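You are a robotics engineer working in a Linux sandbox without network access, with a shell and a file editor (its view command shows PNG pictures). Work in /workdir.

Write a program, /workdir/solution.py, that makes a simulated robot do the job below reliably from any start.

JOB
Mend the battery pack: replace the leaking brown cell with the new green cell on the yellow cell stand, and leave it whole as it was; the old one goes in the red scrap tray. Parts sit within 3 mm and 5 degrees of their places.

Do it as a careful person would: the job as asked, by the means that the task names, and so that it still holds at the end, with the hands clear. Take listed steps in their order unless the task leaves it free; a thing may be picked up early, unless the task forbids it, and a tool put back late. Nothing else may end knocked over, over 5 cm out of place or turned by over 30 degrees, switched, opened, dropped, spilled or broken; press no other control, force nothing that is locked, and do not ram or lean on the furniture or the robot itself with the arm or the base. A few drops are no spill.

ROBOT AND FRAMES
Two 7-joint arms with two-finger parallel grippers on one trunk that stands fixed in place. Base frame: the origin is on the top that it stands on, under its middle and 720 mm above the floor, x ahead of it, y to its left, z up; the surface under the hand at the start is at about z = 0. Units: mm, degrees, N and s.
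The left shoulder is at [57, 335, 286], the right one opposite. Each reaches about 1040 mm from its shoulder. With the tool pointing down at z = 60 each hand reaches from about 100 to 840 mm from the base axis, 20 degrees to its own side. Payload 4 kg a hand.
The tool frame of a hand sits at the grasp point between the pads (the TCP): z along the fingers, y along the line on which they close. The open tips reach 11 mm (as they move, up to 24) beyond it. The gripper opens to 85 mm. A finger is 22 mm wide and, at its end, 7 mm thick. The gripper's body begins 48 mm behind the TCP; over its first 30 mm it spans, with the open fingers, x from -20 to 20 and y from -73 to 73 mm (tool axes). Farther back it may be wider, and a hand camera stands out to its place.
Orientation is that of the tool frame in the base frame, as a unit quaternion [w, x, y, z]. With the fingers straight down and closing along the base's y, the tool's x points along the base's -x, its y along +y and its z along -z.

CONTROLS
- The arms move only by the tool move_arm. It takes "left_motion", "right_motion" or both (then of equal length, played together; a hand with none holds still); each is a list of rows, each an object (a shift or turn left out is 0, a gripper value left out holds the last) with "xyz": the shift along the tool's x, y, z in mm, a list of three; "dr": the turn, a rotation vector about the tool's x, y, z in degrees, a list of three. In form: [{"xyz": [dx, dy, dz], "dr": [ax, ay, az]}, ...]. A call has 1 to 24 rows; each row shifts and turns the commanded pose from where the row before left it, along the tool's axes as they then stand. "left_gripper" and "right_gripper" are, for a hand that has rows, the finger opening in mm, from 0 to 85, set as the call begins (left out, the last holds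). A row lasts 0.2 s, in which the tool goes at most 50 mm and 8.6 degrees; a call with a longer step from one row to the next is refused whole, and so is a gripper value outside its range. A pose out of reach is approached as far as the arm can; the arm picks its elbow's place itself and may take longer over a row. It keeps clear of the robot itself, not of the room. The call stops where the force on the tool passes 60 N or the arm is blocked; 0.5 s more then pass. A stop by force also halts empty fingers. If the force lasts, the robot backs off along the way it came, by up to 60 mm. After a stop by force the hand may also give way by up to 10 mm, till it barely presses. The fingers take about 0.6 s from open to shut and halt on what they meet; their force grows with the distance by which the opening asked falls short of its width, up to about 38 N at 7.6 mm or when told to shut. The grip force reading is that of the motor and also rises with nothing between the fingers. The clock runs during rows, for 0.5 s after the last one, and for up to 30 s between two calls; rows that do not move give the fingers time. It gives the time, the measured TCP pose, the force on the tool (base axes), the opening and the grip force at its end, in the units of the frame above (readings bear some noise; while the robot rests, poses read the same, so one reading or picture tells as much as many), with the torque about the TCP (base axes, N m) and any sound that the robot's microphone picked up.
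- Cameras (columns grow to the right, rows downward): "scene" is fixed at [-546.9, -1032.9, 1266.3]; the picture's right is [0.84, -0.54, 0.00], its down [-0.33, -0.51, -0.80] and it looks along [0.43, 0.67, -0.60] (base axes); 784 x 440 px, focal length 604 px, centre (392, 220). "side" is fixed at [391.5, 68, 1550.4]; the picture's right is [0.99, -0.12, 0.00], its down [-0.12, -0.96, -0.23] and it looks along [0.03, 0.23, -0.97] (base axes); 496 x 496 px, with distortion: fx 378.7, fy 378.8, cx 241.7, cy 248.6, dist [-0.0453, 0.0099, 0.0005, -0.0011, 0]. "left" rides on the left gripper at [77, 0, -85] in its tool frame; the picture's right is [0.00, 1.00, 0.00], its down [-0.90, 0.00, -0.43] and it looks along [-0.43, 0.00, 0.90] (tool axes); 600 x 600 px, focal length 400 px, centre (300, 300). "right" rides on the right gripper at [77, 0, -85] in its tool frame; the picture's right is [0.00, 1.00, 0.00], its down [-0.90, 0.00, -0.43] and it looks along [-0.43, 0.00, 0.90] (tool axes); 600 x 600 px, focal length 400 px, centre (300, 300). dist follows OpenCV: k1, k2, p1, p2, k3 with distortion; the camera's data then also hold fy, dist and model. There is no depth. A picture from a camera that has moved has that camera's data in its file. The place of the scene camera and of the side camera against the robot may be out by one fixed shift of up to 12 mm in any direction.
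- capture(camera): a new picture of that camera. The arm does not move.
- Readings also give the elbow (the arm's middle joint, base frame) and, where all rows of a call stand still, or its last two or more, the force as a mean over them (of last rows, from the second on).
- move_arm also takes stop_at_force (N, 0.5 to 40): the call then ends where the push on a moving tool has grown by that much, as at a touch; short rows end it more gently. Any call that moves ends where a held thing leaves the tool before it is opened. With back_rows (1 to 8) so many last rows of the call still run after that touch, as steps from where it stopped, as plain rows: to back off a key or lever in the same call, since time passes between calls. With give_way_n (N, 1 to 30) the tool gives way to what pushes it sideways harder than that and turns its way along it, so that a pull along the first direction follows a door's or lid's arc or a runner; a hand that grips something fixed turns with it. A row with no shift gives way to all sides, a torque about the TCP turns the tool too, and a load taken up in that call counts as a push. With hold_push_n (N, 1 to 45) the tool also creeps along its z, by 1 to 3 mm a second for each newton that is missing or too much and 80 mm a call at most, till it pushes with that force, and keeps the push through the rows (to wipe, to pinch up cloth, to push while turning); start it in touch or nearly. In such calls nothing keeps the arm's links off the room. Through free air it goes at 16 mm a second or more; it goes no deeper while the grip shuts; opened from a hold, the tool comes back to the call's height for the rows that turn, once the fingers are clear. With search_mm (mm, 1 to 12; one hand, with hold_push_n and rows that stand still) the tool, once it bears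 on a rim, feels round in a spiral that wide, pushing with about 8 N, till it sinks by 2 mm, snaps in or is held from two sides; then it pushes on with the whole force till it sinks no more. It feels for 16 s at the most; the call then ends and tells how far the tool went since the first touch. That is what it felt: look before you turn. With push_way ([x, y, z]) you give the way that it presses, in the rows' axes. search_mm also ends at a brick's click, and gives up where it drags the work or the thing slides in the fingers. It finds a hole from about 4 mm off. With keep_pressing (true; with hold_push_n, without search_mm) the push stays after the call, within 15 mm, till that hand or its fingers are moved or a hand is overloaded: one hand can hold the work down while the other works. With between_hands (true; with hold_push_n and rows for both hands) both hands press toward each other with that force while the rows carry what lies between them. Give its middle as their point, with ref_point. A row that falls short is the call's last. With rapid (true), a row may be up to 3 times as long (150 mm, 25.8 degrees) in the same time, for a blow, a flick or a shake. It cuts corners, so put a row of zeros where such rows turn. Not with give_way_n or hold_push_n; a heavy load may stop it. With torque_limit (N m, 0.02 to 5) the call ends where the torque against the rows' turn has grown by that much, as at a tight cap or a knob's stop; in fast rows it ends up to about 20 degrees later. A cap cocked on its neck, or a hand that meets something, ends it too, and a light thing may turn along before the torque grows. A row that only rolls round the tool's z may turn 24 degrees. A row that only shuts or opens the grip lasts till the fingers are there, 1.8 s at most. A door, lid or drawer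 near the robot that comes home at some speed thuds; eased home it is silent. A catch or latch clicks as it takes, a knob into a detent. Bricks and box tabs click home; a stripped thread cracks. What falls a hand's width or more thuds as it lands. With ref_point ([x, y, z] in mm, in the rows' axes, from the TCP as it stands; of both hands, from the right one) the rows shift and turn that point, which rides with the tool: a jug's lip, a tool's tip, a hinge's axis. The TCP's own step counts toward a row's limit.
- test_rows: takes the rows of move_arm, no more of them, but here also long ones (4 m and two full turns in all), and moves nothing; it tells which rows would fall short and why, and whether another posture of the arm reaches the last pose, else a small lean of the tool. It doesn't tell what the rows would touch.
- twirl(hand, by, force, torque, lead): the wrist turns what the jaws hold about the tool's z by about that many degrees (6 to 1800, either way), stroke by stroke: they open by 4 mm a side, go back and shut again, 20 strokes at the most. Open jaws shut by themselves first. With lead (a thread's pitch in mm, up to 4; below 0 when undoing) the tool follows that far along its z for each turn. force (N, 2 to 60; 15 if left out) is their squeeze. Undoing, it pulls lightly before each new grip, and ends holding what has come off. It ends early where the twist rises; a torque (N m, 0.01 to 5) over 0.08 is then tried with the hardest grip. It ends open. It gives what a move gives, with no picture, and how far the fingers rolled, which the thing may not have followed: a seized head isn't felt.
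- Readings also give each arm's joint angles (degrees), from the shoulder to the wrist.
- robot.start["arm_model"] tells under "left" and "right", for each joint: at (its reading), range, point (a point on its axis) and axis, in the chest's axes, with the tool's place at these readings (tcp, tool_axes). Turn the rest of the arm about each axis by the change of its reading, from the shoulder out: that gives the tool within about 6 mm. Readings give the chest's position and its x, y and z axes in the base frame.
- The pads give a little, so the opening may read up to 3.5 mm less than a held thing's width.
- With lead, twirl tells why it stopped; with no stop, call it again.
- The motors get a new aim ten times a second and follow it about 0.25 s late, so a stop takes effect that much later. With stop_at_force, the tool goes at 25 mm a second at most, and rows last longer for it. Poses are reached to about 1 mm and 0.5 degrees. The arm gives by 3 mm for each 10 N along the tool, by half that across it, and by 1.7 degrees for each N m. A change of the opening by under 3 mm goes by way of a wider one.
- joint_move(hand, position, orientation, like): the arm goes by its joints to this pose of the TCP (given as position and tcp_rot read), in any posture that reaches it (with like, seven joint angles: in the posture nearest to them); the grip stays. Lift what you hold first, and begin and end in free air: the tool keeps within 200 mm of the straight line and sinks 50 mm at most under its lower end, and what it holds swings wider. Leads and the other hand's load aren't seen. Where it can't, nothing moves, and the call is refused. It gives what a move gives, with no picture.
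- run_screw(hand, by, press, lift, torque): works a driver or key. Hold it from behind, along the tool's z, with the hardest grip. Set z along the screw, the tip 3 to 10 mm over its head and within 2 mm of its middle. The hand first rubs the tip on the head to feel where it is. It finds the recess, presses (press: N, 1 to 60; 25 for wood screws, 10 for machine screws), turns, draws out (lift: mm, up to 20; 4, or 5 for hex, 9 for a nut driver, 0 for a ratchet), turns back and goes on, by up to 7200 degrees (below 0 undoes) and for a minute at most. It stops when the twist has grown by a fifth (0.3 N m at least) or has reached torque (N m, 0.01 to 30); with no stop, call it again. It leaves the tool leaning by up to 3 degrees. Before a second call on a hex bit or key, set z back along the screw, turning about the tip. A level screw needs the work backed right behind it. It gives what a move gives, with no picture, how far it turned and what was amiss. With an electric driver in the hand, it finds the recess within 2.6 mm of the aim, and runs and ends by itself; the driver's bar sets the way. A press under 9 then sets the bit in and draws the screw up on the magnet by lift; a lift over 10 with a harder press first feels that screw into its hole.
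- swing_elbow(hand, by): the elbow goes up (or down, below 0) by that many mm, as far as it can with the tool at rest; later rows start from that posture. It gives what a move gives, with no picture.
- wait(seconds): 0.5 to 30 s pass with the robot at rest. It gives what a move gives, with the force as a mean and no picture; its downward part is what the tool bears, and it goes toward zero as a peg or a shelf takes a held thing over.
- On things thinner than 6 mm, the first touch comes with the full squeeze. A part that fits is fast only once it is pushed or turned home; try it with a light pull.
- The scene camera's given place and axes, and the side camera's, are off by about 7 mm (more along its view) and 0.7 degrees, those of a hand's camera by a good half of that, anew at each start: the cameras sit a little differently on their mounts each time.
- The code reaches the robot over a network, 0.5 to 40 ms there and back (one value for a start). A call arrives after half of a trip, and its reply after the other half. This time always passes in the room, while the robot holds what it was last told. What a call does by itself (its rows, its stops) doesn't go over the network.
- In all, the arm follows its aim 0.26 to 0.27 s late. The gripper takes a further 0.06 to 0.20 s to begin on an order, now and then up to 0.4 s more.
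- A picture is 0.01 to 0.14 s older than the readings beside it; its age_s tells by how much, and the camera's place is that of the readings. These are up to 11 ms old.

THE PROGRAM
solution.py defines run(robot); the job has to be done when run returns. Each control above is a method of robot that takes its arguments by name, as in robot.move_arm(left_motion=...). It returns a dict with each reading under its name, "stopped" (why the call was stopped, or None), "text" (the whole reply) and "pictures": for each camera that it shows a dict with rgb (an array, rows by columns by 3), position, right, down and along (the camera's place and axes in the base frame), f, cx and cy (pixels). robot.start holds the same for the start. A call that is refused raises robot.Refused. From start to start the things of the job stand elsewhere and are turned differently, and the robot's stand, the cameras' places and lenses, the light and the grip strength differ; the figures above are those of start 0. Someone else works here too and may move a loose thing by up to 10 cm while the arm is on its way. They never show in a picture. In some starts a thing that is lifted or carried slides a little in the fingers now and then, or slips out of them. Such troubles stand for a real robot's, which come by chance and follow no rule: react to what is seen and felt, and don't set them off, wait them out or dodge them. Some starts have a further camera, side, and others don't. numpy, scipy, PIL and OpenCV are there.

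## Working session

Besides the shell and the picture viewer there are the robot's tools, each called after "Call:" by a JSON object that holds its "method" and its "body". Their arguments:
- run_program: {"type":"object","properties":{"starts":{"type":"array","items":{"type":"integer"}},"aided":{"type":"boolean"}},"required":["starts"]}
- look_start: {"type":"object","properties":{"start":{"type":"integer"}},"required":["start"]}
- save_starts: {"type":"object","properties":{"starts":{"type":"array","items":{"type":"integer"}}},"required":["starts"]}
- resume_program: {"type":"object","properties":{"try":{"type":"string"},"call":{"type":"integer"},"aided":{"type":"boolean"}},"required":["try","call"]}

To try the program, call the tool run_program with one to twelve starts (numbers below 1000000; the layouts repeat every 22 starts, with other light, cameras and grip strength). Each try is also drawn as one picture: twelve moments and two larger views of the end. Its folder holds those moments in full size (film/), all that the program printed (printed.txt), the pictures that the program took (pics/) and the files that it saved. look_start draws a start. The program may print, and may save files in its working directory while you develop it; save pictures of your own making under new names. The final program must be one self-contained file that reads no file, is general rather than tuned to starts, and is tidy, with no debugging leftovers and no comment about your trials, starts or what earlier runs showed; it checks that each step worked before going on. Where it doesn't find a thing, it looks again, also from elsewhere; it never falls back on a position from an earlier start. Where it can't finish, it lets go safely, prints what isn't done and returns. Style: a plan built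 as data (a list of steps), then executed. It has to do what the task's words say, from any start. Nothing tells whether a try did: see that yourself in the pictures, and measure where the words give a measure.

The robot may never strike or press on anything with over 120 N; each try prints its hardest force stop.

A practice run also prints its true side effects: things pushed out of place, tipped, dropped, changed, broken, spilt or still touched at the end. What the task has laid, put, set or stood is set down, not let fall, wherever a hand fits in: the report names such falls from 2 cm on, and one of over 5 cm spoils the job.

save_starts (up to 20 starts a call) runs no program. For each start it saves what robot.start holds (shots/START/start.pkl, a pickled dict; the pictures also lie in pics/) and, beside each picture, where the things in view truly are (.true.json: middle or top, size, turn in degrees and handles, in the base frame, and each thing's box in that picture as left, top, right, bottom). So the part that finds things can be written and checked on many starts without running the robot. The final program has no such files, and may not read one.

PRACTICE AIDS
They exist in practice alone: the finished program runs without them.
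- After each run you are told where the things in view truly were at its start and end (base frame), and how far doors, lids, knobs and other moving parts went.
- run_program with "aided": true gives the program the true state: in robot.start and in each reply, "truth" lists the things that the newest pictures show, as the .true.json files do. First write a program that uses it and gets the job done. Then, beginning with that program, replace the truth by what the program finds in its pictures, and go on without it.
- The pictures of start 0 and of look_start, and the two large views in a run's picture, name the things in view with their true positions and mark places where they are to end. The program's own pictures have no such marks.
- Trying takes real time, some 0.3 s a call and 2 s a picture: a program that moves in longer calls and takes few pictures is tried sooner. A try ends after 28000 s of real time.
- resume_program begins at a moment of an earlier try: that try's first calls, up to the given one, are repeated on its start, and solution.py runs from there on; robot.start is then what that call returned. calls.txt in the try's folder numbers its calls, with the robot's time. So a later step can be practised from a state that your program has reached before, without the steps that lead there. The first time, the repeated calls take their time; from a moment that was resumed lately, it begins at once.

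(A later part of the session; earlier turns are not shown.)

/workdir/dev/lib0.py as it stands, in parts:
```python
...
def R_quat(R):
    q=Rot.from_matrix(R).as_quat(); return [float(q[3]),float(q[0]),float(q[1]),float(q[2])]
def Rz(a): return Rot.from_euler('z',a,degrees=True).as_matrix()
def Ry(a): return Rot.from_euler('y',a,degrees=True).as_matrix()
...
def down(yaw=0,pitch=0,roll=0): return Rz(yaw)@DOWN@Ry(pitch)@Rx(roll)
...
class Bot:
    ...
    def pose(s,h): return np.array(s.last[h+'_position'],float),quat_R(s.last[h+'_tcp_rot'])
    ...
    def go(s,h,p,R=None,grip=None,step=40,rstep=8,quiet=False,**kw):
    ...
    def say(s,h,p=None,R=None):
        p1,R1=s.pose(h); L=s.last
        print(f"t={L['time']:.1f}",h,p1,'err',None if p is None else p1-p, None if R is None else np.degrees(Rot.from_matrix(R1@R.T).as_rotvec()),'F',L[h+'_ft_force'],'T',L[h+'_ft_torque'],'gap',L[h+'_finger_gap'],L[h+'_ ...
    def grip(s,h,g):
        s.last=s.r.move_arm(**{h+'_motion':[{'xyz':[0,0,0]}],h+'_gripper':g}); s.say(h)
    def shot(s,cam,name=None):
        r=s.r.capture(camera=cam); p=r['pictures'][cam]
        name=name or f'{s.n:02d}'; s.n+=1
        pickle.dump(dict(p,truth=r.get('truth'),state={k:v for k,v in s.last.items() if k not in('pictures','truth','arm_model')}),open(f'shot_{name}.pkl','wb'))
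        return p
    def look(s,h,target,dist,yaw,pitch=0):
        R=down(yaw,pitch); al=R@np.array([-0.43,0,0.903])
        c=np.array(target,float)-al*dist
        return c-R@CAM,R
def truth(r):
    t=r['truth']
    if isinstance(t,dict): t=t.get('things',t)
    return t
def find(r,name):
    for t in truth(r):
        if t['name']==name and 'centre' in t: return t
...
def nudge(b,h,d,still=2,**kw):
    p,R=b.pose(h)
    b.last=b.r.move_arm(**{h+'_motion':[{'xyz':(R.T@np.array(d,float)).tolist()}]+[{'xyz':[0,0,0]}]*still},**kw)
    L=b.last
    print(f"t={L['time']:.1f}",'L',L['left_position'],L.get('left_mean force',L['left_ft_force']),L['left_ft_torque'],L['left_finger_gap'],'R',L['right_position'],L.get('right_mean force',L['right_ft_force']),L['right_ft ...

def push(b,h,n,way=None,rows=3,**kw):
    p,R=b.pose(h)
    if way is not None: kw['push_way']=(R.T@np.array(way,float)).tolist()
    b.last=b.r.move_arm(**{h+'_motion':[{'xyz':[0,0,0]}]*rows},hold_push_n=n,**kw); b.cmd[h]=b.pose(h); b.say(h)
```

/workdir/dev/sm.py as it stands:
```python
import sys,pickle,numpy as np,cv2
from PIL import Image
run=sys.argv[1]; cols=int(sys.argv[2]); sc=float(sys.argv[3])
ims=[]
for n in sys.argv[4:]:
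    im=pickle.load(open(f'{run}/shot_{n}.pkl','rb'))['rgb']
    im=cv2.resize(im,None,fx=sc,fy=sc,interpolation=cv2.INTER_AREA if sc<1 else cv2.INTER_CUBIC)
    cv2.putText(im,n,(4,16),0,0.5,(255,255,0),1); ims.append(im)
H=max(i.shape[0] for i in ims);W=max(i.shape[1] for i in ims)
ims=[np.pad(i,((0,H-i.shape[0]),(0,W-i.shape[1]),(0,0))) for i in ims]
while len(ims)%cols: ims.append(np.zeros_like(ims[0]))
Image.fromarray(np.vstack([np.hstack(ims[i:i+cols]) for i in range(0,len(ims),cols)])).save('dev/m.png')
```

```bash
cd /workdir; head -22 runs/008*/printed.txt | cut -c1-330;  python3 dev/sm.py runs/008_start19 3 1 07 08 09 10 11 06
```

```text
t=1.6 left [400.4 330.3 400.4] err [0.4 0.3 0.4] [-0.11 -0.23  0.  ] F [-1.2, 0.3, 0.0] T [-0.03, 0.0, -0.03] gap 85.3 0.2 J [119.7, -39.1, 66.6, 87.3, 37.3, 106.5, 133.4] stop None 
t=2.9 right [ 326.4 -120.5  381.4] err [-3.6 -0.5  1.4] [ 0.   -0.34  0.  ] F [-0.5, -0.2, 0.2] T [0.01, -0.03, 0.02] gap 85.1 0.2 J [9.2, 4.7, -31.7, 88.7, 2.7, 87.1, 139.1] stop None 
t=4.2 right [227.5 -99.9 297.5] err [-2.5  0.1 -2.5] [-0.34 -0.11 -0.11] F [-0.3, 0.2, -0.8] T [-0.03, 0.0, -0.01] gap 0.1 34.3 J [15.2, -1.0, -37.6, 109.2, -0.4, 71.7, 127.3] stop None 
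t=7.1 right [192.7 -84.9 181.6] err [ 0.19 -1.23  1.6 ] [-0.16  0.01 -0.21] F [-0.7, -1.4, -0.3] T [0.03, 0.0, 0.02] gap 0.1 34.6 J [2.4, 20.6, -73.2, 124.5, 25.2, 52.3, 175.2] stop None 
t=10.2 right [196.  -52.5  79.3] err [1.32 0.24 9.3 ] [-1.74  0.4   0.19] F [0.8, 0.2, -0.1] T [-0.02, 0.0, 0.02] gap 0.1 34.5 J [37.8, 22.6, -20.3, 145.0, 43.1, -2.6, 167.2] stop None right hand out of reach, approached as far as the arm can: row 3 (row 3: joint 4, 7 at its end (1 is at the shoulder); short by 10.0 mm and 2.0 d
t=11.3 right [197.5 -52.1  73.3] err [ 2.82  0.64 43.3 ] [-1.91  0.4   0.27] F [0.0, -0.3, -0.3] T [0.03, -0.03, 0.01] gap 0.1 34.0 J [40.8, 23.6, -16.3, 145.2, 42.9, -4.6, 168.0] stop None right hand out of reach, approached as far as the arm can: row 3 (row 3: joint 4, 7 at its end (1 is at the shoulder); short by 5.0 mm and 1
t=12.3 right [198.2 -50.4  65.3] err None None F [0.0, 0.0, 0.1] T [0.02, 0.01, 0.02] gap 0.1 34.2 J [43.4, 25.2, -13.1, 145.0, 42.5, -6.1, 168.6] stop None right hand out of reach, approached as far as the arm can: row 2 (row 2: joint 4, 7 at its end (1 is at the shoulder); short by 0.0 mm and 0.0 degrees)
t=14.1 left [231.8 199.2 382.9] err [ 1.8 -0.8  2.9] [ 0.1  -0.4   0.01] F [-0.5, 0.7, 0.2] T [-0.01, 0.0, 0.01] gap 85.3 0.0 J [127.0, -33.3, 44.5, 105.2, 23.3, 99.2, 136.3] stop None 
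t=16.4 left [205.8  58.9 205.3] err [3.8 6.9 5.3] [-0.16  0.01  1.49] F [-0.6, 0.0, -0.1] T [0.02, 0.0, 0.0] gap 65.2 0.0 J [175.2, -28.7, 92.3, 120.8, 32.8, 62.2, 173.2] stop None left hand out of reach, approached as far as the arm can: row 7 (row 7: joint 1, 7 at its end (1 is at the shoulder); short by 7.0 mm and 2.0 degrees
t=17.2 left [205.8  58.7 204.4] err [  3.8   6.7 124.4] [-0.32  0.01  1.57] F [0.3, -0.3, 0.3] T [0.0, 0.0, -0.02] gap 65.2 0.1 J [175.0, -28.8, 92.2, 121.0, 33.0, 61.8, 173.0] stop None left hand out of reach, approached as far as the arm can: row 1 (row 1: joint 1, 7 at its end (1 is at the shoulder); short by 31.0 mm and 0.0 
t=18.5 left [205.8  58.7 204.4] err None None F [0.8, 0.1, 0.0] T [0.03, -0.01, -0.04] gap 0.2 34.7 J [175.0, -28.8, 92.2, 121.1, 33.0, 61.8, 172.9] stop None 
t=19.6 L [205.8, 58.7, 204.4] [0.03, 0.3, -0.2] [0.01, -0.03, 0.0] 0.2 R [198.3, -50.4, 65.4] [-0.2, -0.04, 0.13] [-0.04, 0.0, -0.04] 0.1 
t=22.6 left [205.4  59.  210.8] err [-0.4  0.3  0.4] None F [-0.1, -0.7, -0.2] T [-0.02, 0.0, -0.01] gap 0.2 34.8 J [175.0, -34.8, 85.5, 120.3, 37.9, 67.6, 165.6] stop None 
t=23.7 L [205.3, 59.0, 210.7] [-0.03, 0.18, 0.18] [0.0, 0.0, -0.02] 0.2 R [198.3, -50.4, 65.4] [-0.02, 0.01, 0.05] [-0.01, -0.03, -0.01] 0.1 
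t=24.7 left [205.1  57.6 205.6] err [ 3.1  5.6 25.6] [-0.32  0.01  1.57] F [0.1, -0.4, 0.5] T [-0.04, 0.04, 0.0] gap 0.2 34.0 J [175.2, -27.9, 92.9, 120.8, 32.0, 61.5, 174.0] stop None left hand out of reach, approached as far as the arm can: row 1 (row 1: joint 1, 7 at its end (1 is at the shoulder); short by 27.0 mm and 1.0 de
t=26.2 left [229.7 200.5 301.6] err [-0.3  0.5  1.6] [-0.32  0.01  0.03] F [-0.3, 0.4, 0.9] T [0.02, -0.02, 0.04] gap 0.2 34.1 J [146.8, -49.3, 46.0, 119.3, 33.5, 97.7, 166.6] stop None 
t=27.9 right [193.  -53.9 158.2] err [-1.68 -1.16 -1.8 ] [-0.05 -0.33 -0.17] F [-0.4, 0.0, 0.1] T [0.02, 0.03, 0.0] gap 84.7 0.0 J [-11.2, 18.1, -77.1, 139.2, 30.4, 20.1, 176.4] stop None 
t=29.2 right [200.2  56.9 136.1] err [-2.07  1.01 -2.41] [0.08 0.08 0.03] F [-0.8, 0.6, -0.8] T [0.02, 0.03, -0.02] gap 84.7 0.0 J [32.7, 39.3, -57.2, 106.5, 39.5, 56.6, 158.6] stop None 
t=30.2 right [201.3  65.4 140. ] err [ -2.52 -12.68  -3.  ] [12.01 -0.95  0.04] F [-0.6, -0.3, 0.4] T [-0.01, -0.01, 0.02] gap 84.7 0.2 J [38.9, 43.8, -55.0, 96.7, 37.2, 68.9, 160.5] stop None right hand out of reach, approached as far as the arm can: row 2 (row 2: the arm would meet the other arm; short by 5.0 mm and 5.0 degree
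t=33.1 right [205.6  50.  139.1] err [-0.29 -1.73  0.59] [-0.01 -0.23 -0.24] F [0.3, 0.0, 0.6] T [-0.02, -0.03, -0.01] gap 84.7 0.0 J [45.0, 29.8, -34.0, 107.6, 21.8, 49.1, 85.8] stop None 
t=34.2 right [228.   48.6 142.9] err [-0.08 -1.58 -0.1 ] [-0.08 -0.3   0.29] F [0.4, 0.3, 0.0] T [0.02, 0.02, -0.02] gap 84.7 0.1 J [27.4, 39.5, -41.6, 97.9, 8.0, 58.8, 108.0] stop None 
t=36.2 right [205.1  52.5 139.2] err [ 0.16 -2.06  0.69] [-0.21 -0.08 -0.14] F [-0.7, 0.3, 0.4] T [-0.01, 0.02, 0.0] gap 84.7 0.1 J [37.9, 33.8, -45.9, 106.7, 30.3, 52.6, 122.6] stop None 
```

View /workdir/dev/m.png

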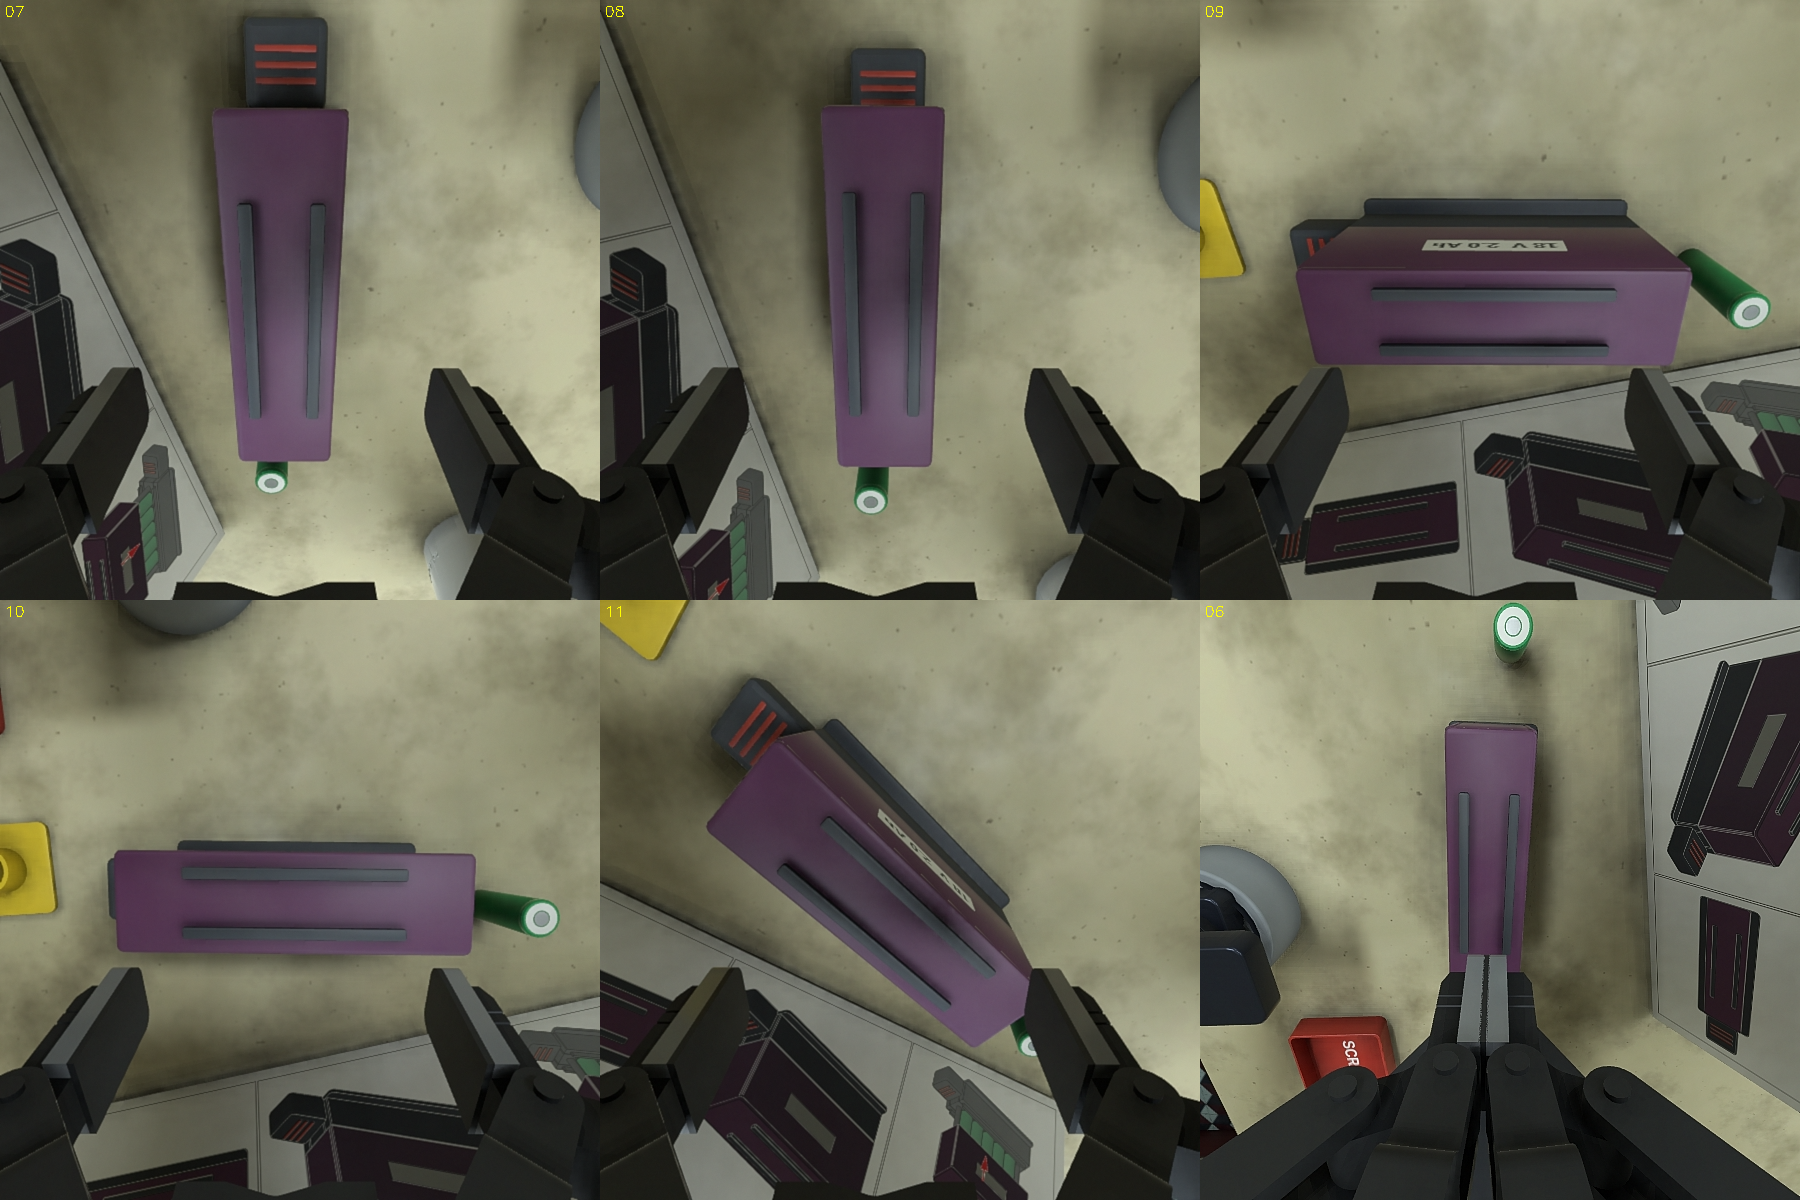

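```bash
cd /workdir; python3 - <<'E'
import pickle,numpy as np
np.set_printoptions(precision=1,suppress=True,linewidth=200)
from scipy.spatial.transform import Rotation as Rot
for s in range(22):
    d=pickle.load(open(f'shots/{s}/start.pkl','rb'))
    print(s,np.array(d['left_joint angles']),np.array(d['right_joint angles']),d['pictures']['scene']['position'],d['pictures']['scene']['f'],d['pictures']['left']['f'],d['pictures']['right']['f'],d['pictures']['right']['rgb'].shape,[k for k in d['pictures']['right'] if k in('dist','fy')])
# zero config
for s in (0,19,20):
  d=pickle.load(open(f'shots/{s}/start.pkl','rb'))
  for h in ('left','right'):
    m=d['arm_model'][h]; P=np.array(m['point']);A=np.array(m['axis']);q=np.array(m['at'])
    R=np.eye(3);t=np.zeros(3); out=[];ax=[]
    for i in range(7):
        p=R@P[i]+t;a=R@A[i];a/=np.linalg.norm(a); out.append(p);ax.append(a)
        Q=Rot.from_rotvec(a*np.radians(-q[i])).as_matrix(); R=Q@R; t=Q@(t-p)+p
    print(h,np.array(out).ravel(),R@m['tcp']+t); print(np.array(ax).ravel(),(R@np.array(m['tool_axes']).T).T.ravel())
E
```

```text
0 [-28.1  22.4 -66.3  96.7  21.2  74.9 137.7] [ 14.2  24.7 -26.6  83.4  11.2  74.5 138.4] [ -546.9 -1032.9  1266.3] 604.4 399.8 399.8 (600, 600, 3) []
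1 [  6.9  19.7 -31.   79.3  10.1  83.7 142.5] [-25.7  32.5 -64.8  84.1  29.5  81.8 140.3] [-619.5 -864.7 1437.2] 604.4 399.8 399.8 (600, 600, 3) []
2 [  25.5   32.4   53.9   79.   -26.    81.4 -152.2] [ 37.1  15.5  -6.   85.9   1.6  78.7 136.8] [ 786.3 2400.4 1313.3] 604.4 399.8 399.8 (600, 600, 3) []
3 [  -4.4   25.9   39.7   77.1  -16.3   82.7 -136.7] [ 51.   26.3  -0.2  71.2   0.1  82.5 128.8] [-216.  -439.1  953.4] 394.2 399.8 399.8 (600, 600, 3) []
4 [ -12.    28.7   28.5   81.8  -13.9   72.9 -138.4] [ 54.8  25.7   6.6  68.4  -2.8  86.  131.3] [-99.6  18.  781. ] 296.2 399.8 399.8 (600, 600, 3) []
5 [ -0.4  17.7 -34.9  86.4  10.2  79.1 144.8] [-22.9  32.7 -61.4  84.6  28.8  79.7 140.2] [  -1.3 -355.2 1250.5] 323.0 399.8 399.8 (600, 600, 3) []
6 [  -0.4   11.5   23.4   91.5   -4.7   77.9 -155.7] [ 45.8  20.2  -0.7  74.9   0.2  84.9 133.6] [-98.2  12.6 781.1] 346.5 399.8 399.8 (600, 600, 3) []
7 [  10.3   30.8   46.3   78.4  -22.1   80.  -144.3] [ 21.2  22.2 -16.1  78.3   6.1  80.3 142.8] [  69.9 -290.5 1305.3] 320.6 399.8 399.8 (600, 600, 3) []
8 [  30.6   16.3   62.6  100.9  -15.2   72.  -144.1] [ 45.2  19.8  -0.7  78.    0.2  82.2 134.1] [ 672.8  419.  1585.4] 485.7 399.8 399.8 (600, 600, 3) []
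9 [  14.9   15.5   45.7  101.1  -11.9   68.4 -145.8] [ 51.8  29.3  -0.6  77.9   0.2  72.8 127.6] [ 334.2 1755.5  960.1] 520.0 399.8 399.8 (600, 600, 3) []
10 [   1.1   26.5   39.3   80.7  -16.8   78.6 -141.5] [ 47.6  24.3  -0.2  84.2   0.1  71.5 132.1] [-340.3 -322.5  930.8] 387.0 399.8 399.8 (600, 600, 3) []
11 [-38.5  26.2 -67.8  87.5  24.4  82.7 149.6] [  9.5  34.4 -28.6  72.3  16.1  77.  142.6] [ -316.4 -1057.5  1498.4] 604.4 399.8 399.8 (600, 600, 3) []
12 [  18.9   31.    63.    82.4  -27.5   83.1 -136.1] [ 37.6  17.6  -6.6  89.2   2.1  73.3 135.6] [1369.6  818.9 1371.2] 317.8 399.8 399.8 (600, 600, 3) []
13 [ -3.   18.8 -40.7  82.1  12.2  83.6 142.5] [-24.8  33.4 -64.8  84.3  30.3  81.3 139.2] [-97.    5.4 781.1] 354.1 399.8 399.8 (600, 600, 3) []
14 [-45.   29.5 -73.3  96.1  29.1  76.4 146.6] [ 25.2  28.5 -16.6  81.3   8.3  71.4 137.4] [-323.4 -267.3  993.6] 370.7 399.8 399.8 (600, 600, 3) []
15 [  -1.2   19.6   39.3   92.7  -12.9   72.3 -137.2] [ 47.7  23.6  -0.2  81.5   0.1  74.9 132.1] [ 512.7 1547.3 1243.3] 516.5 399.8 399.8 (600, 600, 3) []
16 [  22.9   13.2   56.7   91.8  -11.1   81.  -145.2] [ 51.9  28.8  -0.3  76.1   0.1  75.  127.7] [-103.    12.1  778.1] 275.1 399.8 399.8 (600, 600, 3) []
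17 [ -21.5   24.9   21.3   82.6   -9.2   74.2 -136.5] [ 48.9  24.2  -0.8  72.7   0.3  83.1 130.3] [-246.7 -414.   977.8] 376.2 399.8 399.8 (600, 600, 3) []
18 [  7.5  34.4 -30.5  74.2  17.2  75.9 142.3] [  38.9   23.4   63.4   94.8  -21.5   75.2 -151.8] [-393.8 -275.1 1529.4] 437.8 399.8 399.8 (600, 600, 3) []
19 [136.3 -51.5  82.   98.4  50.8  91.  122.2] [  9.8  20.6 -28.5  79.4   9.7  82.5 142. ] [-100.2  -40.3  787.9] 336.2 399.8 399.8 (600, 600, 3) []
20 [ -20.2   25.9   22.8   84.6  -10.3   71.5 -135.8] [ 47.9  23.3  -0.6  77.5   0.2  79.2 131.6] [-101.    22.6  781.2] 339.7 399.8 399.8 (600, 600, 3) []
21 [ -26.8   23.8   17.1   84.5   -7.1   72.8 -135.4] [ 52.2  25.2   4.1  77.8  -1.8  77.1 131.9] [-102.5   21.6  780. ] 327.7 399.8 399.8 (600, 600, 3) []
left [  60.   330.  -128.3   60.   335.3    0.    60.   341.8  210.4   60.1  335.5  420.8   60.   329.1  629.1   60.   328.9  735.1   60.1  328.7  902.5] [  60.1  328.8 1044.6]
[ 0.  0. -1.  0.  1.  0. -0. -0.  1.  0.  1. -0. -0.  0.  1.  0.  1. -0. -0.  0.  1.] [-1.  0. -0. -0. -1.  0. -0.  0.  1.]
right [  60.  -330.  -128.3   60.  -335.4    0.    60.  -341.8  210.4   60.  -335.3  420.7   59.9 -329.   629.2   60.  -328.8  735.1   60.  -328.6  902.6] [  60.  -328.6 1044.6]
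[ 0.  0.  1.  0.  1.  0. -0.  0. -1.  0.  1.  0. -0.  0. -1.  0.  1. -0. -0. -0. -1.] [-1.  0.  0. -0. -1.  0.  0.  0.  1.]
left [  60.   330.  -128.3   60.   335.4   -0.    60.   341.7  210.5   60.   335.3  420.8   60.   329.   629.2   60.   328.8  735.1   60.1  328.6  902.5] [  60.1  328.6 1044.6]
[ 0.  0. -1.  0.  1.  0.  0.  0.  1.  0.  1. -0.  0.  0.  1. -0.  1. -0.  0.  0.  1.] [-1. -0.  0.  0. -1.  0.  0.  0.  1.]
right [  60.  -330.  -128.3   60.  -335.4    0.    60.  -341.8  210.4   60.  -335.4  420.8   60.1 -329.   629.2   60.1 -328.8  735.1   60.  -328.7  902.5] [  60.  -328.7 1044.6]
[ 0.  0.  1.  0.  1.  0. -0.  0. -1.  0.  1.  0. -0. -0. -1.  0.  1.  0. -0.  0. -1.] [-1.  0.  0. -0. -1. -0.  0. -0.  1.]
left [  60.   330.  -128.3   59.9  335.3   -0.    60.   341.8  210.4   60.   335.4  420.8   59.9  329.   629.1   60.   328.8  735.1   60.   328.7  902.5] [  60.   328.7 1044.6]
[ 0.  0. -1. -0.  1.  0. -0.  0.  1.  0.  1.  0. -0. -0.  1. -0.  1.  0. -0. -0.  1.] [-1. -0. -0.  0. -1. -0. -0. -0.  1.]
right [  60.  -330.  -128.3   60.  -335.4    0.    60.  -341.8  210.4   60.  -335.4  420.7   59.9 -328.9  629.2   59.9 -328.8  735.2   59.9 -328.7  902.6] [  59.9 -328.6 1044.7]
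[ 0.  0.  1. -0.  1.  0.  0.  0. -1. -0.  1. -0.  0.  0. -1. -0.  1.  0.  0. -0. -1.] [-1. -0. -0.  0. -1.  0. -0.  0.  1.]
```

```bash
cd /workdir; cat > dev/kin0.py <<'E'
def axis_rot(a, ang):
    K=np.array([[0,-a[2],a[1]],[a[2],0,-a[0]],[-a[1],a[0],0]])
    s,c=np.sin(ang)[:,None,None],np.cos(ang)[:,None,None]
    return np.eye(3)+s*K+(1-c)*(K@K)
class Arm:
    def __init__(s,start,h):
        m=start['arm_model'][h]
        C=np.array(start['chest axes']).T; c=np.array(start['chest position'])
        s.q0=np.array(m['at']); s.lim=np.array(m['range'])
        s.P=np.array(m['point'])@C.T+c; s.A=np.array(m['axis'])@C.T; s.A/=np.linalg.norm(s.A,axis=1)[:,None]
        s.tcp=C@m['tcp']+c; s.Rt=C@np.array(m['tool_axes']).T
    def fk(s,q):
        q=np.atleast_2d(q); n=len(q); R=np.tile(np.eye(3),(n,1,1)); t=np.zeros((n,3)); P=[];A=[]
        for i in range(7):
            P.append(R@s.P[i]+t); A.append(R@s.A[i])
            Q=axis_rot(s.A[i],np.radians(q[:,i]-s.q0[i]))
            t=t+np.einsum('nij,nj->ni',R,s.P[i]-Q@s.P[i]); R=R@Q
        return R@s.tcp+t,R@s.Rt,np.stack(P,1),np.stack(A,1)
    def ik(s,p,R,q,it=40):
        q=np.array(np.atleast_2d(q),float)
        for k in range(it):
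            x,X,P,A=s.fk(q)
            e=np.hstack([(p-x)/300,Rot.from_matrix(R@X.transpose(0,2,1)).as_rotvec()])
            J=np.concatenate([np.cross(A,x[:,None]-P)/300,A],2).transpose(0,2,1)
            d=np.einsum('nji,nj->ni',J,np.linalg.solve(J@J.transpose(0,2,1)+1e-3*np.eye(6),e[...,None])[...,0])
            d*=np.minimum(1,0.4/(np.abs(d).max(1,keepdims=True)+1e-9))
            q+=np.degrees(d)
        q=(q+180)%360-180
        return q,np.linalg.norm(e,axis=1)*300<1
    def margin(s,q):
        return np.minimum(q-s.lim[:,0],s.lim[:,1]-q)
    def best(s,p,R,near=None,n=300):
        rng=np.random.default_rng(0)
        q,ok=s.ik(np.array(p,float),R,rng.uniform(s.lim[:,0],s.lim[:,1],(n,7)))
        q=q[ok]; m=s.margin(q).min(1); el=s.fk(q)[2][:,3,2]
        sc=np.minimum(m,15)*10+el*0.3-(0 if near is None else 0.1*np.abs(q-near).max(1))
        i=np.argmax(sc); return q[i],m[i]
def jgo(b,h,p,R,q=None):
    arm=Arm(b.r.start,h) if 'arm_model' in b.r.start else ARMS[h]
    q,m=arm.best(p,R,np.array(b.last[h+'_joint angles'])) if q is None else (arm.ik(np.array(p,float),R,q)[0][0],0)
    print('plan',q,m)
    b.last=b.r.joint_move(hand=h,position=list(map(float,p)),orientation=R_quat(R),like=q.tolist()); b.cmd[h]=(np.array(p,float),R); b.say(h,p,R)
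E
cat > dev/t.py <<'E'
exec(open('dev/lib0.py').read()); exec(open('dev/kin0.py').read())
d=pickle.load(open('shots/19/start.pkl','rb'))
L=Arm(d,'left');Rr=Arm(d,'right')
print(Rr.fk([27.4, 39.5, -41.6, 97.9, 8.0, 58.8, 108.0])[0], L.fk([175.0, -28.8, 92.2, 121.0, 33.0, 61.8, 173.0])[0])
C=np.array([202,52,0.]);a=-94;u=Rz(a)@[1,0,0];Z=np.array([0,0,1.])
t=time.time()
print(L.best(C+Z*80,down(a)),time.time()-t)
print(L.best(C+Z*80,down(a+180)))
for az in range(-180,180,30):
  for yaw in (0,90,180,270):
    R=Rz(az)@Ry(25)@Rz(-az)@down(az+yaw)
    q,m=Rr.best(C+u*93+Z*52,R,n=100)
    if m>3: print(az,yaw,q,m)
E
python3 dev/t.py
```

```text
[[228.23  48.7  143.3 ]] [[206.02  58.53 204.4 ]]
(array([  64.39,   23.92,    2.19,  129.39,   -1.97,   26.72, -146.63]), np.float64(15.614998605934545)) 0.04312753677368164
(array([ 65.77,  23.9 ,   3.96, 129.44,  -3.55,  26.75,  35.03]), np.float64(15.563476065700684))
-180 0 [  71.05   35.43  -23.85  135.23   75.16   40.15 -161.96] 9.774707161887363
-180 90 [  74.06   34.62  -19.8   135.45 -105.7   -37.74  108.87] 9.546845476387148
-180 180 [ 74.84  34.41 -18.66 135.36  73.86  37.1   19.45] 9.641333945748158
-180 270 [ 63.95  38.13 -33.88 134.97  77.35  46.56 105.68] 10.02535048481036
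-60 0 [ 20.22  35.58 -27.87 139.11 108.36  -9.03 -31.7 ] 5.892927167313019
-60 90 [ 15.88  37.35 -34.08 138.96 122.28  -5.24  44.28] 6.044790679128766
-60 180 [ 21.78  35.05 -25.72 139.16 106.08 -10.34 150.59] 5.844137765567723
-60 270 [  21.26   35.22  -26.44  139.15  106.73   -9.9  -120.07] 5.852567638779988
-30 0 [ 45.01  34.59   4.38 127.86 -47.89  36.33 152.48] 17.136927125248008
-30 90 [  44.02   34.59    3.04  127.82  -47.06   35.77 -118.39] 17.180686798364377
-30 180 [ 40.78  34.69  -1.33 127.7  -44.18  34.   -31.4 ] 17.295638905505598
-30 270 [ 40.22  34.73  -2.07 127.69 -43.66  33.7   58.07] 17.31102288352531
0 0 [ 51.98  38.06   6.75 117.   -30.3   47.54 159.04] 15.955524282526142
0 90 [  48.73   38.04    2.18  116.87  -27.22   46.25 -114.19] 28.134833127433865
0 180 [ 48.48  38.06   1.73 116.78 153.09 -46.16 155.39] 19.610799020542743
0 270 [ 46.9   38.09  -0.36 116.8  -25.42  45.57  63.95] 28.19581874897267
30 0 [ 67.33  41.64  18.29 109.45 155.2  -57.43  -2.47] 19.799446451813537
30 90 [  56.45   40.78    2.45  109.08  -14.38   54.13 -103.35] 35.91783875539244
30 180 [ 57.23  40.76   3.58 109.12 -15.15  54.3  -12.55] 35.87534916158302
30 270 [ 57.52  40.77   4.02 109.13 -15.45  54.37  77.78] 35.86558680476827
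60 0 [-100.06  -45.36 -150.34  104.94  159.64  -61.63   20.67] 15.360837857187278
60 90 [ 63.36  42.06   0.09 105.67  -1.73  57.25 -92.03] 39.3324156547265
60 180 [ 66.48  42.     4.73 105.81  -4.9   57.41   1.29] 39.190970587107074
60 270 [ 68.1   42.04   7.14 105.87  -6.53  57.56  93.01] 39.128647711637655
90 0 [ -96.64  -43.02 -158.53  106.92   -4.79   55.21 -150.84] 16.470327084418386
90 90 [ 71.26  41.45  -1.   107.34   9.83  55.55 -79.48] 37.65753353874538
90 180 [ 72.02  41.41   0.12 107.38   9.06  55.44  11.33] 37.62095138936604
90 270 [ 78.48  41.5    9.64 107.64   2.41  54.88 108.29] 37.35685163958124
120 0 [ 101.53   42.11   31.33  114.67   -3.77   45.8  -130.9 ] 30.330023020501585
120 90 [ 79.42  39.12  -0.73 113.79  21.73  48.89 -67.59] 31.21099623434634
120 180 [ 77.42  39.25  -3.56 113.71  23.71  49.53  20.37] 31.29207197938257
120 270 [ 85.35  39.1    7.72 114.02  15.59  47.29 118.82] 30.978141965451982
150 0 [  87.03   35.75    1.12  123.89   36.91   37.92 -148.92] 21.114670589781667
150 90 [ 85.52  35.8   -0.93 123.84  38.36  38.63 -60.43] 21.163581019260164
150 180 [  90.9    35.75    6.27  124.09 -146.95  -36.19 -145.02] 20.911782428492188
150 270 [  85.28   35.84   -1.38  123.87 -141.31  -38.76  -60.88] 21.129951417147822
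```

```bash
cd /workdir; cat > dev/e5.py <<'E'
def run(robot):
    b=Bot(robot)
    c=find(robot.start,'pack cover'); C=np.array(c['centre']); C[2]=0; a=c['yaw']; u=Rz(a)@[1,0,0]; Z=np.array([0,0,1.])
    b.go('left',[466,279,420],down(0))
    b.go('right',[445,-114,420],down(0),grip=0)
    N=C+u*96; az=-35
    R=Rz(az)@Ry(25)@Rz(-az)@down(az+180)
    T=N+Z*30-R[:,2]*24
    jgo(b,'right',T+Z*300,R,[40,20,0,100,-40,50,-31])
    b.go('right',T+Z*30,R); b.shot('right')
    b.go('right',T-Z*15,R,stop_at_force=5,step=4)
    push(b,'right',15,[0,0,-1],keep_pressing=True)
    jgo(b,'left',[300,330,420],down(-60),[0,0,0,90,0,90,-150])
    b.go('left',[220,150,380],down(a),grip=65)
    b.go('left',C+Z*200-u*15,down(a),grip=65); b.shot('left')
    b.go('left',C+Z*85-u*15,down(a),stop_at_force=8); b.shot('left')
    b.grip('left',0)
    nudge(b,'left',[0,0,0])
    for f in (2,2,2,2,2,2,2,2):
        b.go('left',b.pose('left')[0]+Z*6,None,step=0.5,stop_at_force=f); nudge(b,'left',[0,0,0])
        if b.pose('left')[0][2]>92: break
    b.go('left',C+Z*180-u*15,down(a)); b.shot('side'); b.shot('scene'); b.shot('right'); b.shot('left')
    b.go('left',[230,330,400],down(a))
    b.go('right',T+Z*130,R,grip=85)
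    for yaw,pitch in ((a+180,0),(a+135,0),(a+90,0),(a+90,20),(a+45,0),(a,0)):
        p,R=b.look('right',C+Z*70,170 if pitch==0 else 180,yaw,pitch)
        b.go('right',p,R); b.shot('right')
    print([t for t in truth(b.r.capture(camera='right')) if 'cell' in t['name'] or 'board' in t['name']])
E
cat dev/lib0.py dev/kin0.py dev/e5.py > solution.py
```

```text
(no output)
```

Call:
{"method": "run_program", "body": {"starts": [19], "aided": true}}

```text
start 19: the program ran to its end; ended at 78 s after 51 calls; force stops 0; side effects: bp cover is still touched; picture: runs/009_start19/film.png
truly, at the start (base frame, mm): battery pack case middle [201.0, 35.0, 39.0], turned -94.0 degrees; green cell middle [219.0, 166.0, 33.0], turned -70.0 degrees; pack cover middle [202.0, 52.0, 61.0], turned -94.0 degrees; red scrap tray top [60.0, -170.0, 3.0], turned -90.0 degrees; leaflet middle [402.0, 101.0, 133.0], turned -81.0 degrees; yellow cell stand middle [180.0, -125.0, 10.0], turned -90.0 degrees; soldering station plug middle [774.0, 500.0, 20.0], turned 90.0 degrees
truly, at the end (base frame, mm): battery pack case middle [201.0, 35.0, 39.0], turned -94.0 degrees; green cell middle [205.0, 98.0, 37.0], turned -94.0 degrees; green cell middle [204.0, 75.0, 37.0], turned -94.0 degrees; green cell middle [202.0, 52.0, 37.0], turned -94.0 degrees; green cell middle [219.0, 166.0, 33.0], turned -70.0 degrees; green cell middle [199.0, 6.0, 37.0], turned -94.0 degrees; blue contact board middle [202.0, 53.0, 76.0], turned -94.0 degrees; pack cover middle [226.0, 313.0, 373.0], turned -94.0 degrees; leaking brown cell middle [201.0, 29.0, 37.0], turned -94.0 degrees; red scrap tray top [60.0, -170.0, 3.0], turned -90.0 degrees; leaflet middle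 [402.0, 101.0, 133.0], turned -81.0 degrees; yellow cell stand middle [180.0, -125.0, 10.0], turned -90.0 degrees; red scrap tray middle [60.0, -170.0, 12.0], turned -90.0 degrees; spares drawer middle [56.0, 120.0, -164.0], slid to 0.0 (shut 0.0, open 280.0)
truly, parts that move: spares drawer slides from 0 (shut) to 280 (open) mm: 0 at the start, 0 to 0 on the way, 0 at the end
03.7  54.7 140.3] err [-1.24  0.14  1.79] [-0.19  0.17  0.33] F [-0.7, 0.1, 0.0] T [0.0, 0.0, -0.01] gap 84.7 0.0 J [108.1, 35.2, 58.1, 108.8, -35.8, 56.7, -172.3] stop None 
t=75.1 right [204.4  53.9 140.4] err [-1.49  2.17  1.89] [-0.33  0.48 31.66] F [0.2, 0.1, -0.1] T [0.01, 0.01, -0.01] gap 84.7 0.0 J [114.5, 43.6, 73.4, 108.9, -46.5, 65.7, -175.2] stop None right hand out of reach, approached as far as the arm can: row 3 (row 3: the arm would meet the robot's body; short by 1.0 mm and 8.0 degrees)
t=76.2 right [224.9  63.6 143.4] err [-3.18 13.42  0.4 ] [-0.63  0.19 31.72] F [-1.6, -0.6, -0.4] T [-0.04, -0.04, 0.01] gap 84.7 0.1 J [94.4, 52.4, 65.4, 88.9, -46.5, 91.6, -173.7] stop None 
t=77.6 right [218.9  57.5 141.4] err [14.34  8.44  2.89] [ 2.66 15.02 52.97] F [0.1, 0.5, -0.5] T [-0.01, -0.01, 0.01] gap 84.7 0.0 J [102.3, 75.9, 104.4, 97.9, -69.3, 116.0, -175.2] stop None right hand out of reach, approached as far as the arm can: row 4 (row 4: joint 6, 7 at its end (1 is at the shoulder); short by 3.0 mm and 8.0 degrees)
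t=78.3 right [219.   57.6 141.7] err [17.27  9.49  3.19] [ 9.06 14.15 97.67] F [0.5, -0.7, 0.1] T [-0.01, -0.02, 0.03] gap 84.7 0.1 J [102.3, 75.8, 104.3, 97.9, -69.3, 116.0, -175.2] stop None right hand out of reach, approached as far as the arm can: row 1 (row 1: joint 6, 7 at its end (1 is at the shoulder); short by 2.0 mm and 8.0 degrees)
[{'name': 'green cell', 'centre': [205.0, 98.0, 37.0], 'size': [18.0, 18.0, 65.0], 'yaw': -94.0, 'tilt': 0, 'foot_top_z': [4.0, 69.0]}, {'name': 'green cell', 'centre': [204.0, 75.0, 37.0], 'size': [18.0, 18.0, 65.0], 'yaw': -94.0, 'tilt': 0, 'foot_top_z': [4.0, 69.0]}, {'name': 'green cell', 'centre': [202.0, 52.0, 37.0], 'size': [18.0, 18.0, 65.0], 'yaw': -94.0, 'tilt': 0, 'foot_top_z': [4.0, 69.0]}, {'name': 'green cell', 'centre': [219.0, 166.0, 33.0], 'size': [18.0, 18.0, 65.0], 'yaw': -70.0, 'tilt': 0, 'foot_top_z': [0.0, 65.0]}, {'name': 'green cell', 'centre': [199.0, 6.0, 37.0], 'size': [18.0, 18.0, 65.0], 'yaw': -94.0, 'tilt': 0, 'foot_top_z': [4.0, 69.0]}, {'name': 'blue contact board', 'centre': [202.0, 53.0, 76.0], 'size': [139.0, 24.0, 14.0], 'yaw': -94.0, 'tilt': 0, 'foot_top_z': [69.0, 83.0]}, {'name': 'leaking brown cell', 'centre': [201.0, 29.0, 37.0], 'size': [18.0, 18.0, 65.0], 'yaw': -94.0, 'tilt': 0, 'foot_top_z': [4.0, 69.0]}, {'name': 'yellow cell stand', 'centre': [180.0, -125.0, 10.0], 'size': [56.0, 56.0, 20.0], 'yaw': -90.0, 'tilt': 0, 'foot_top_z': [0.0, 20.0]}]
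```

```bash
cd /workdir; head -24 runs/009*/printed.txt | cut -c1-300;  python3 dev/sm.py runs/009_start19 3 1 07 08 09 10 12 06
```

```text
t=1.7 left [466.4 279.1 419.9] err [ 0.4  0.1 -0.1] [0. 0. 0.] F [0.7, -0.2, -0.1] T [-0.05, 0.0, 0.01] gap 85.3 0.0 J [138.8, -37.7, 81.8, 72.0, 39.8, 109.0, 136.1] stop None 
t=2.8 right [ 442.  -112.9  420.7] err [-3.   1.1  0.7] [-0.11 -0.11 -0.11] F [0.9, 0.1, 0.2] T [-0.03, -0.02, -0.02] gap 0.1 34.4 J [11.6, 20.1, -29.1, 63.5, 9.8, 98.6, 142.3] stop None 
plan [ 46.07   2.33   7.34 101.32 -24.36  84.36 -69.58] 0
t=14.2 right [203.9 -49.8 351.7] err [ 0.29 -0.22 -0.05] [ 0.05 -0.06 -0.18] F [-0.5, 0.3, -0.7] T [0.03, 0.01, 0.01] gap 0.1 34.1 J [36.2, 2.5, -3.0, 101.1, -24.0, 84.0, -70.1] stop None 
t=16.1 right [202.9 -50.8  80. ] err [-0.71 -1.22 -1.75] [ 0.    0.07 -0.04] F [0.5, -0.7, 0.7] T [0.02, -0.02, -0.01] gap 0.1 34.8 J [32.6, 29.9, -8.3, 128.7, -37.5, 34.4, -41.6] stop None 
t=18.7 right [203.6 -49.4  50.1] err [-0.01  0.18 13.35] [ 0.05 -0.06 -0.18] F [0.5, 0.0, 0.4] T [0.01, -0.01, 0.0] gap 0.1 34.7 J [31.2, 35.1, -10.6, 129.5, -40.6, 28.4, -37.3] stop stopped in row 11 (right hand): the force on the tool changed by as much as was asked; the commanded pose now lies on
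t=19.9 right [203.4 -49.4  50. ] err None None F [-0.2, -1.9, 17.4] T [-0.06, 0.02, 0.02] gap 0.1 33.1 J [31.0, 35.2, -10.8, 129.6, -40.7, 28.3, -37.1] stop None 
plan [   0.43  -10.01    0.57   94.68    0.1    95.33 -119.86] 0
t=33.4 left [299.6 329.9 420.3] err [-0.4 -0.1  0.3] [-0.06 -0.1  -0.  ] F [0.4, -0.4, -0.3] T [0.01, 0.04, 0.01] gap 85.3 0.0 J [0.8, -10.2, 0.9, 94.8, 0.1, 95.2, -119.9] stop None 
t=35.3 left [218.2 150.7 379.6] err [-1.8  0.7 -0.4] [ 0.08 -0.08  0.03] F [0.3, 0.5, -0.4] T [0.01, 0.02, 0.0] gap 65.2 0.0 J [15.9, -10.9, -24.9, 101.5, -4.5, 88.5, -126.2] stop None 
t=36.9 left [202.2  67.5 198.4] err [-0.85  0.54 -1.6 ] [0.08 0.08 0.03] F [0.2, -0.2, -0.3] T [0.0, 0.03, -0.02] gap 65.2 0.0 J [27.4, 10.2, -38.6, 120.2, 8.0, 52.2, -156.5] stop None 
t=42.1 left [203.7  67.6  85.5] err [0.65 0.64 0.5 ] [0.08 0.08 0.03] F [0.1, -0.5, -1.2] T [-0.02, -0.01, 0.01] gap 65.2 0.0 J [45.5, 23.7, -19.8, 130.6, 16.7, 28.0, -164.6] stop None 
t=43.7 left [203.7  67.6  85.6] err None None F [0.4, 0.1, 0.2] T [0.0, 0.03, -0.01] gap 41.8 42.4 J [45.5, 23.7, -19.8, 130.6, 16.7, 28.0, -164.7] stop None 
t=44.8 L [203.7, 67.6, 85.6] [0.3, -0.11, -0.21] [0.03, 0.02, 0.01] 41.8 R [203.4, -49.4, 50.0] [-0.09, 0.2, 14.16] [0.0, -0.01, 0.02] 0.1 
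t=46.7 left [203.7  67.6  85.6] err [ 0.  0. -6.] None F [0.6, 1.2, 1.0] T [0.0, 0.05, -0.02] gap 41.8 42.6 J [51.0, 22.8, -12.8, 130.8, 10.7, 27.3, -158.4] stop stopped in row 7 (left hand): the force on the tool changed by as much as was asked; the commanded pose now lies on the row's line, as far
t=47.8 L [203.7, 67.6, 85.6] [-0.21, 3.35, -0.02] [-0.05, -0.03, -0.01] 41.8 R [203.4, -49.4, 50.0] [0.1, 0.28, 14.08] [0.01, -0.01, -0.02] 0.1 
t=48.8 left [203.9  67.6  85.6] err [ 0.2  0.  -6. ] None F [-2.5, 2.3, 0.6] T [-0.01, 0.0, -0.01] gap 41.8 42.2 J [50.9, 22.9, -12.8, 130.8, 10.7, 27.4, -158.2] stop stopped in row 2 (left hand): the force on the tool changed by as much as was asked; the commanded pose now lies on the row's line, a
t=49.9 L [203.9, 67.6, 85.6] [-0.65, 3.65, 0.09] [-0.02, -0.04, -0.01] 41.8 R [203.4, -49.5, 50.0] [0.1, -0.02, 14.18] [-0.02, 0.0, -0.02] 0.1 
t=51.5 left [203.7  67.6  85.6] err [-0.2  0.  -6. ] None F [0.3, 1.5, 0.1] T [0.0, 0.0, -0.04] gap 41.8 42.6 J [51.0, 22.8, -12.7, 130.8, 10.6, 27.3, -158.3] stop stopped in row 5 (left hand): the force on the tool changed by as much as was asked; the commanded pose now lies on the row's line, as f
t=52.6 L [203.7, 67.6, 85.6] [0.0, 1.74, -0.24] [0.02, 0.01, 0.01] 41.8 R [203.4, -49.5, 50.0] [0.03, 0.18, 14.12] [-0.02, -0.02, -0.04] 0.1 
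t=54.0 left [203.3  67.5  85.6] err [-0.4 -0.1 -6. ] None F [-0.3, 2.3, 0.4] T [0.0, -0.02, 0.08] gap 41.8 42.9 J [51.2, 22.8, -12.6, 130.8, 10.6, 27.3, -158.4] stop stopped in row 5 (left hand): the force on the tool changed by as much as was asked; the commanded pose now lies on the row's line, as
t=55.1 L [203.3, 67.5, 85.6] [1.41, 2.61, 0.0] [-0.01, 0.03, 0.03] 41.8 R [203.4, -49.5, 50.0] [-0.01, -0.01, 14.1] [0.04, -0.02, 0.04] 0.1 
t=56.8 left [203.4  67.5  85.6] err [ 0.1  0.  -6. ] None F [0.2, 0.6, 0.0] T [-0.01, 0.03, 0.03] gap 41.8 42.9 J [51.2, 22.8, -12.6, 130.8, 10.5, 27.3, -158.3] stop stopped in row 5 (left hand): the force on the tool changed by as much as was asked; the commanded pose now lies on the row's line, as
t=57.9 L [203.4, 67.5, 85.6] [0.32, 1.09, -0.16] [0.01, -0.04, 0.08] 41.8 R [203.4, -49.5, 50.0] [0.18, -0.01, 14.4] [0.03, -0.02, 0.02] 0.1 
```

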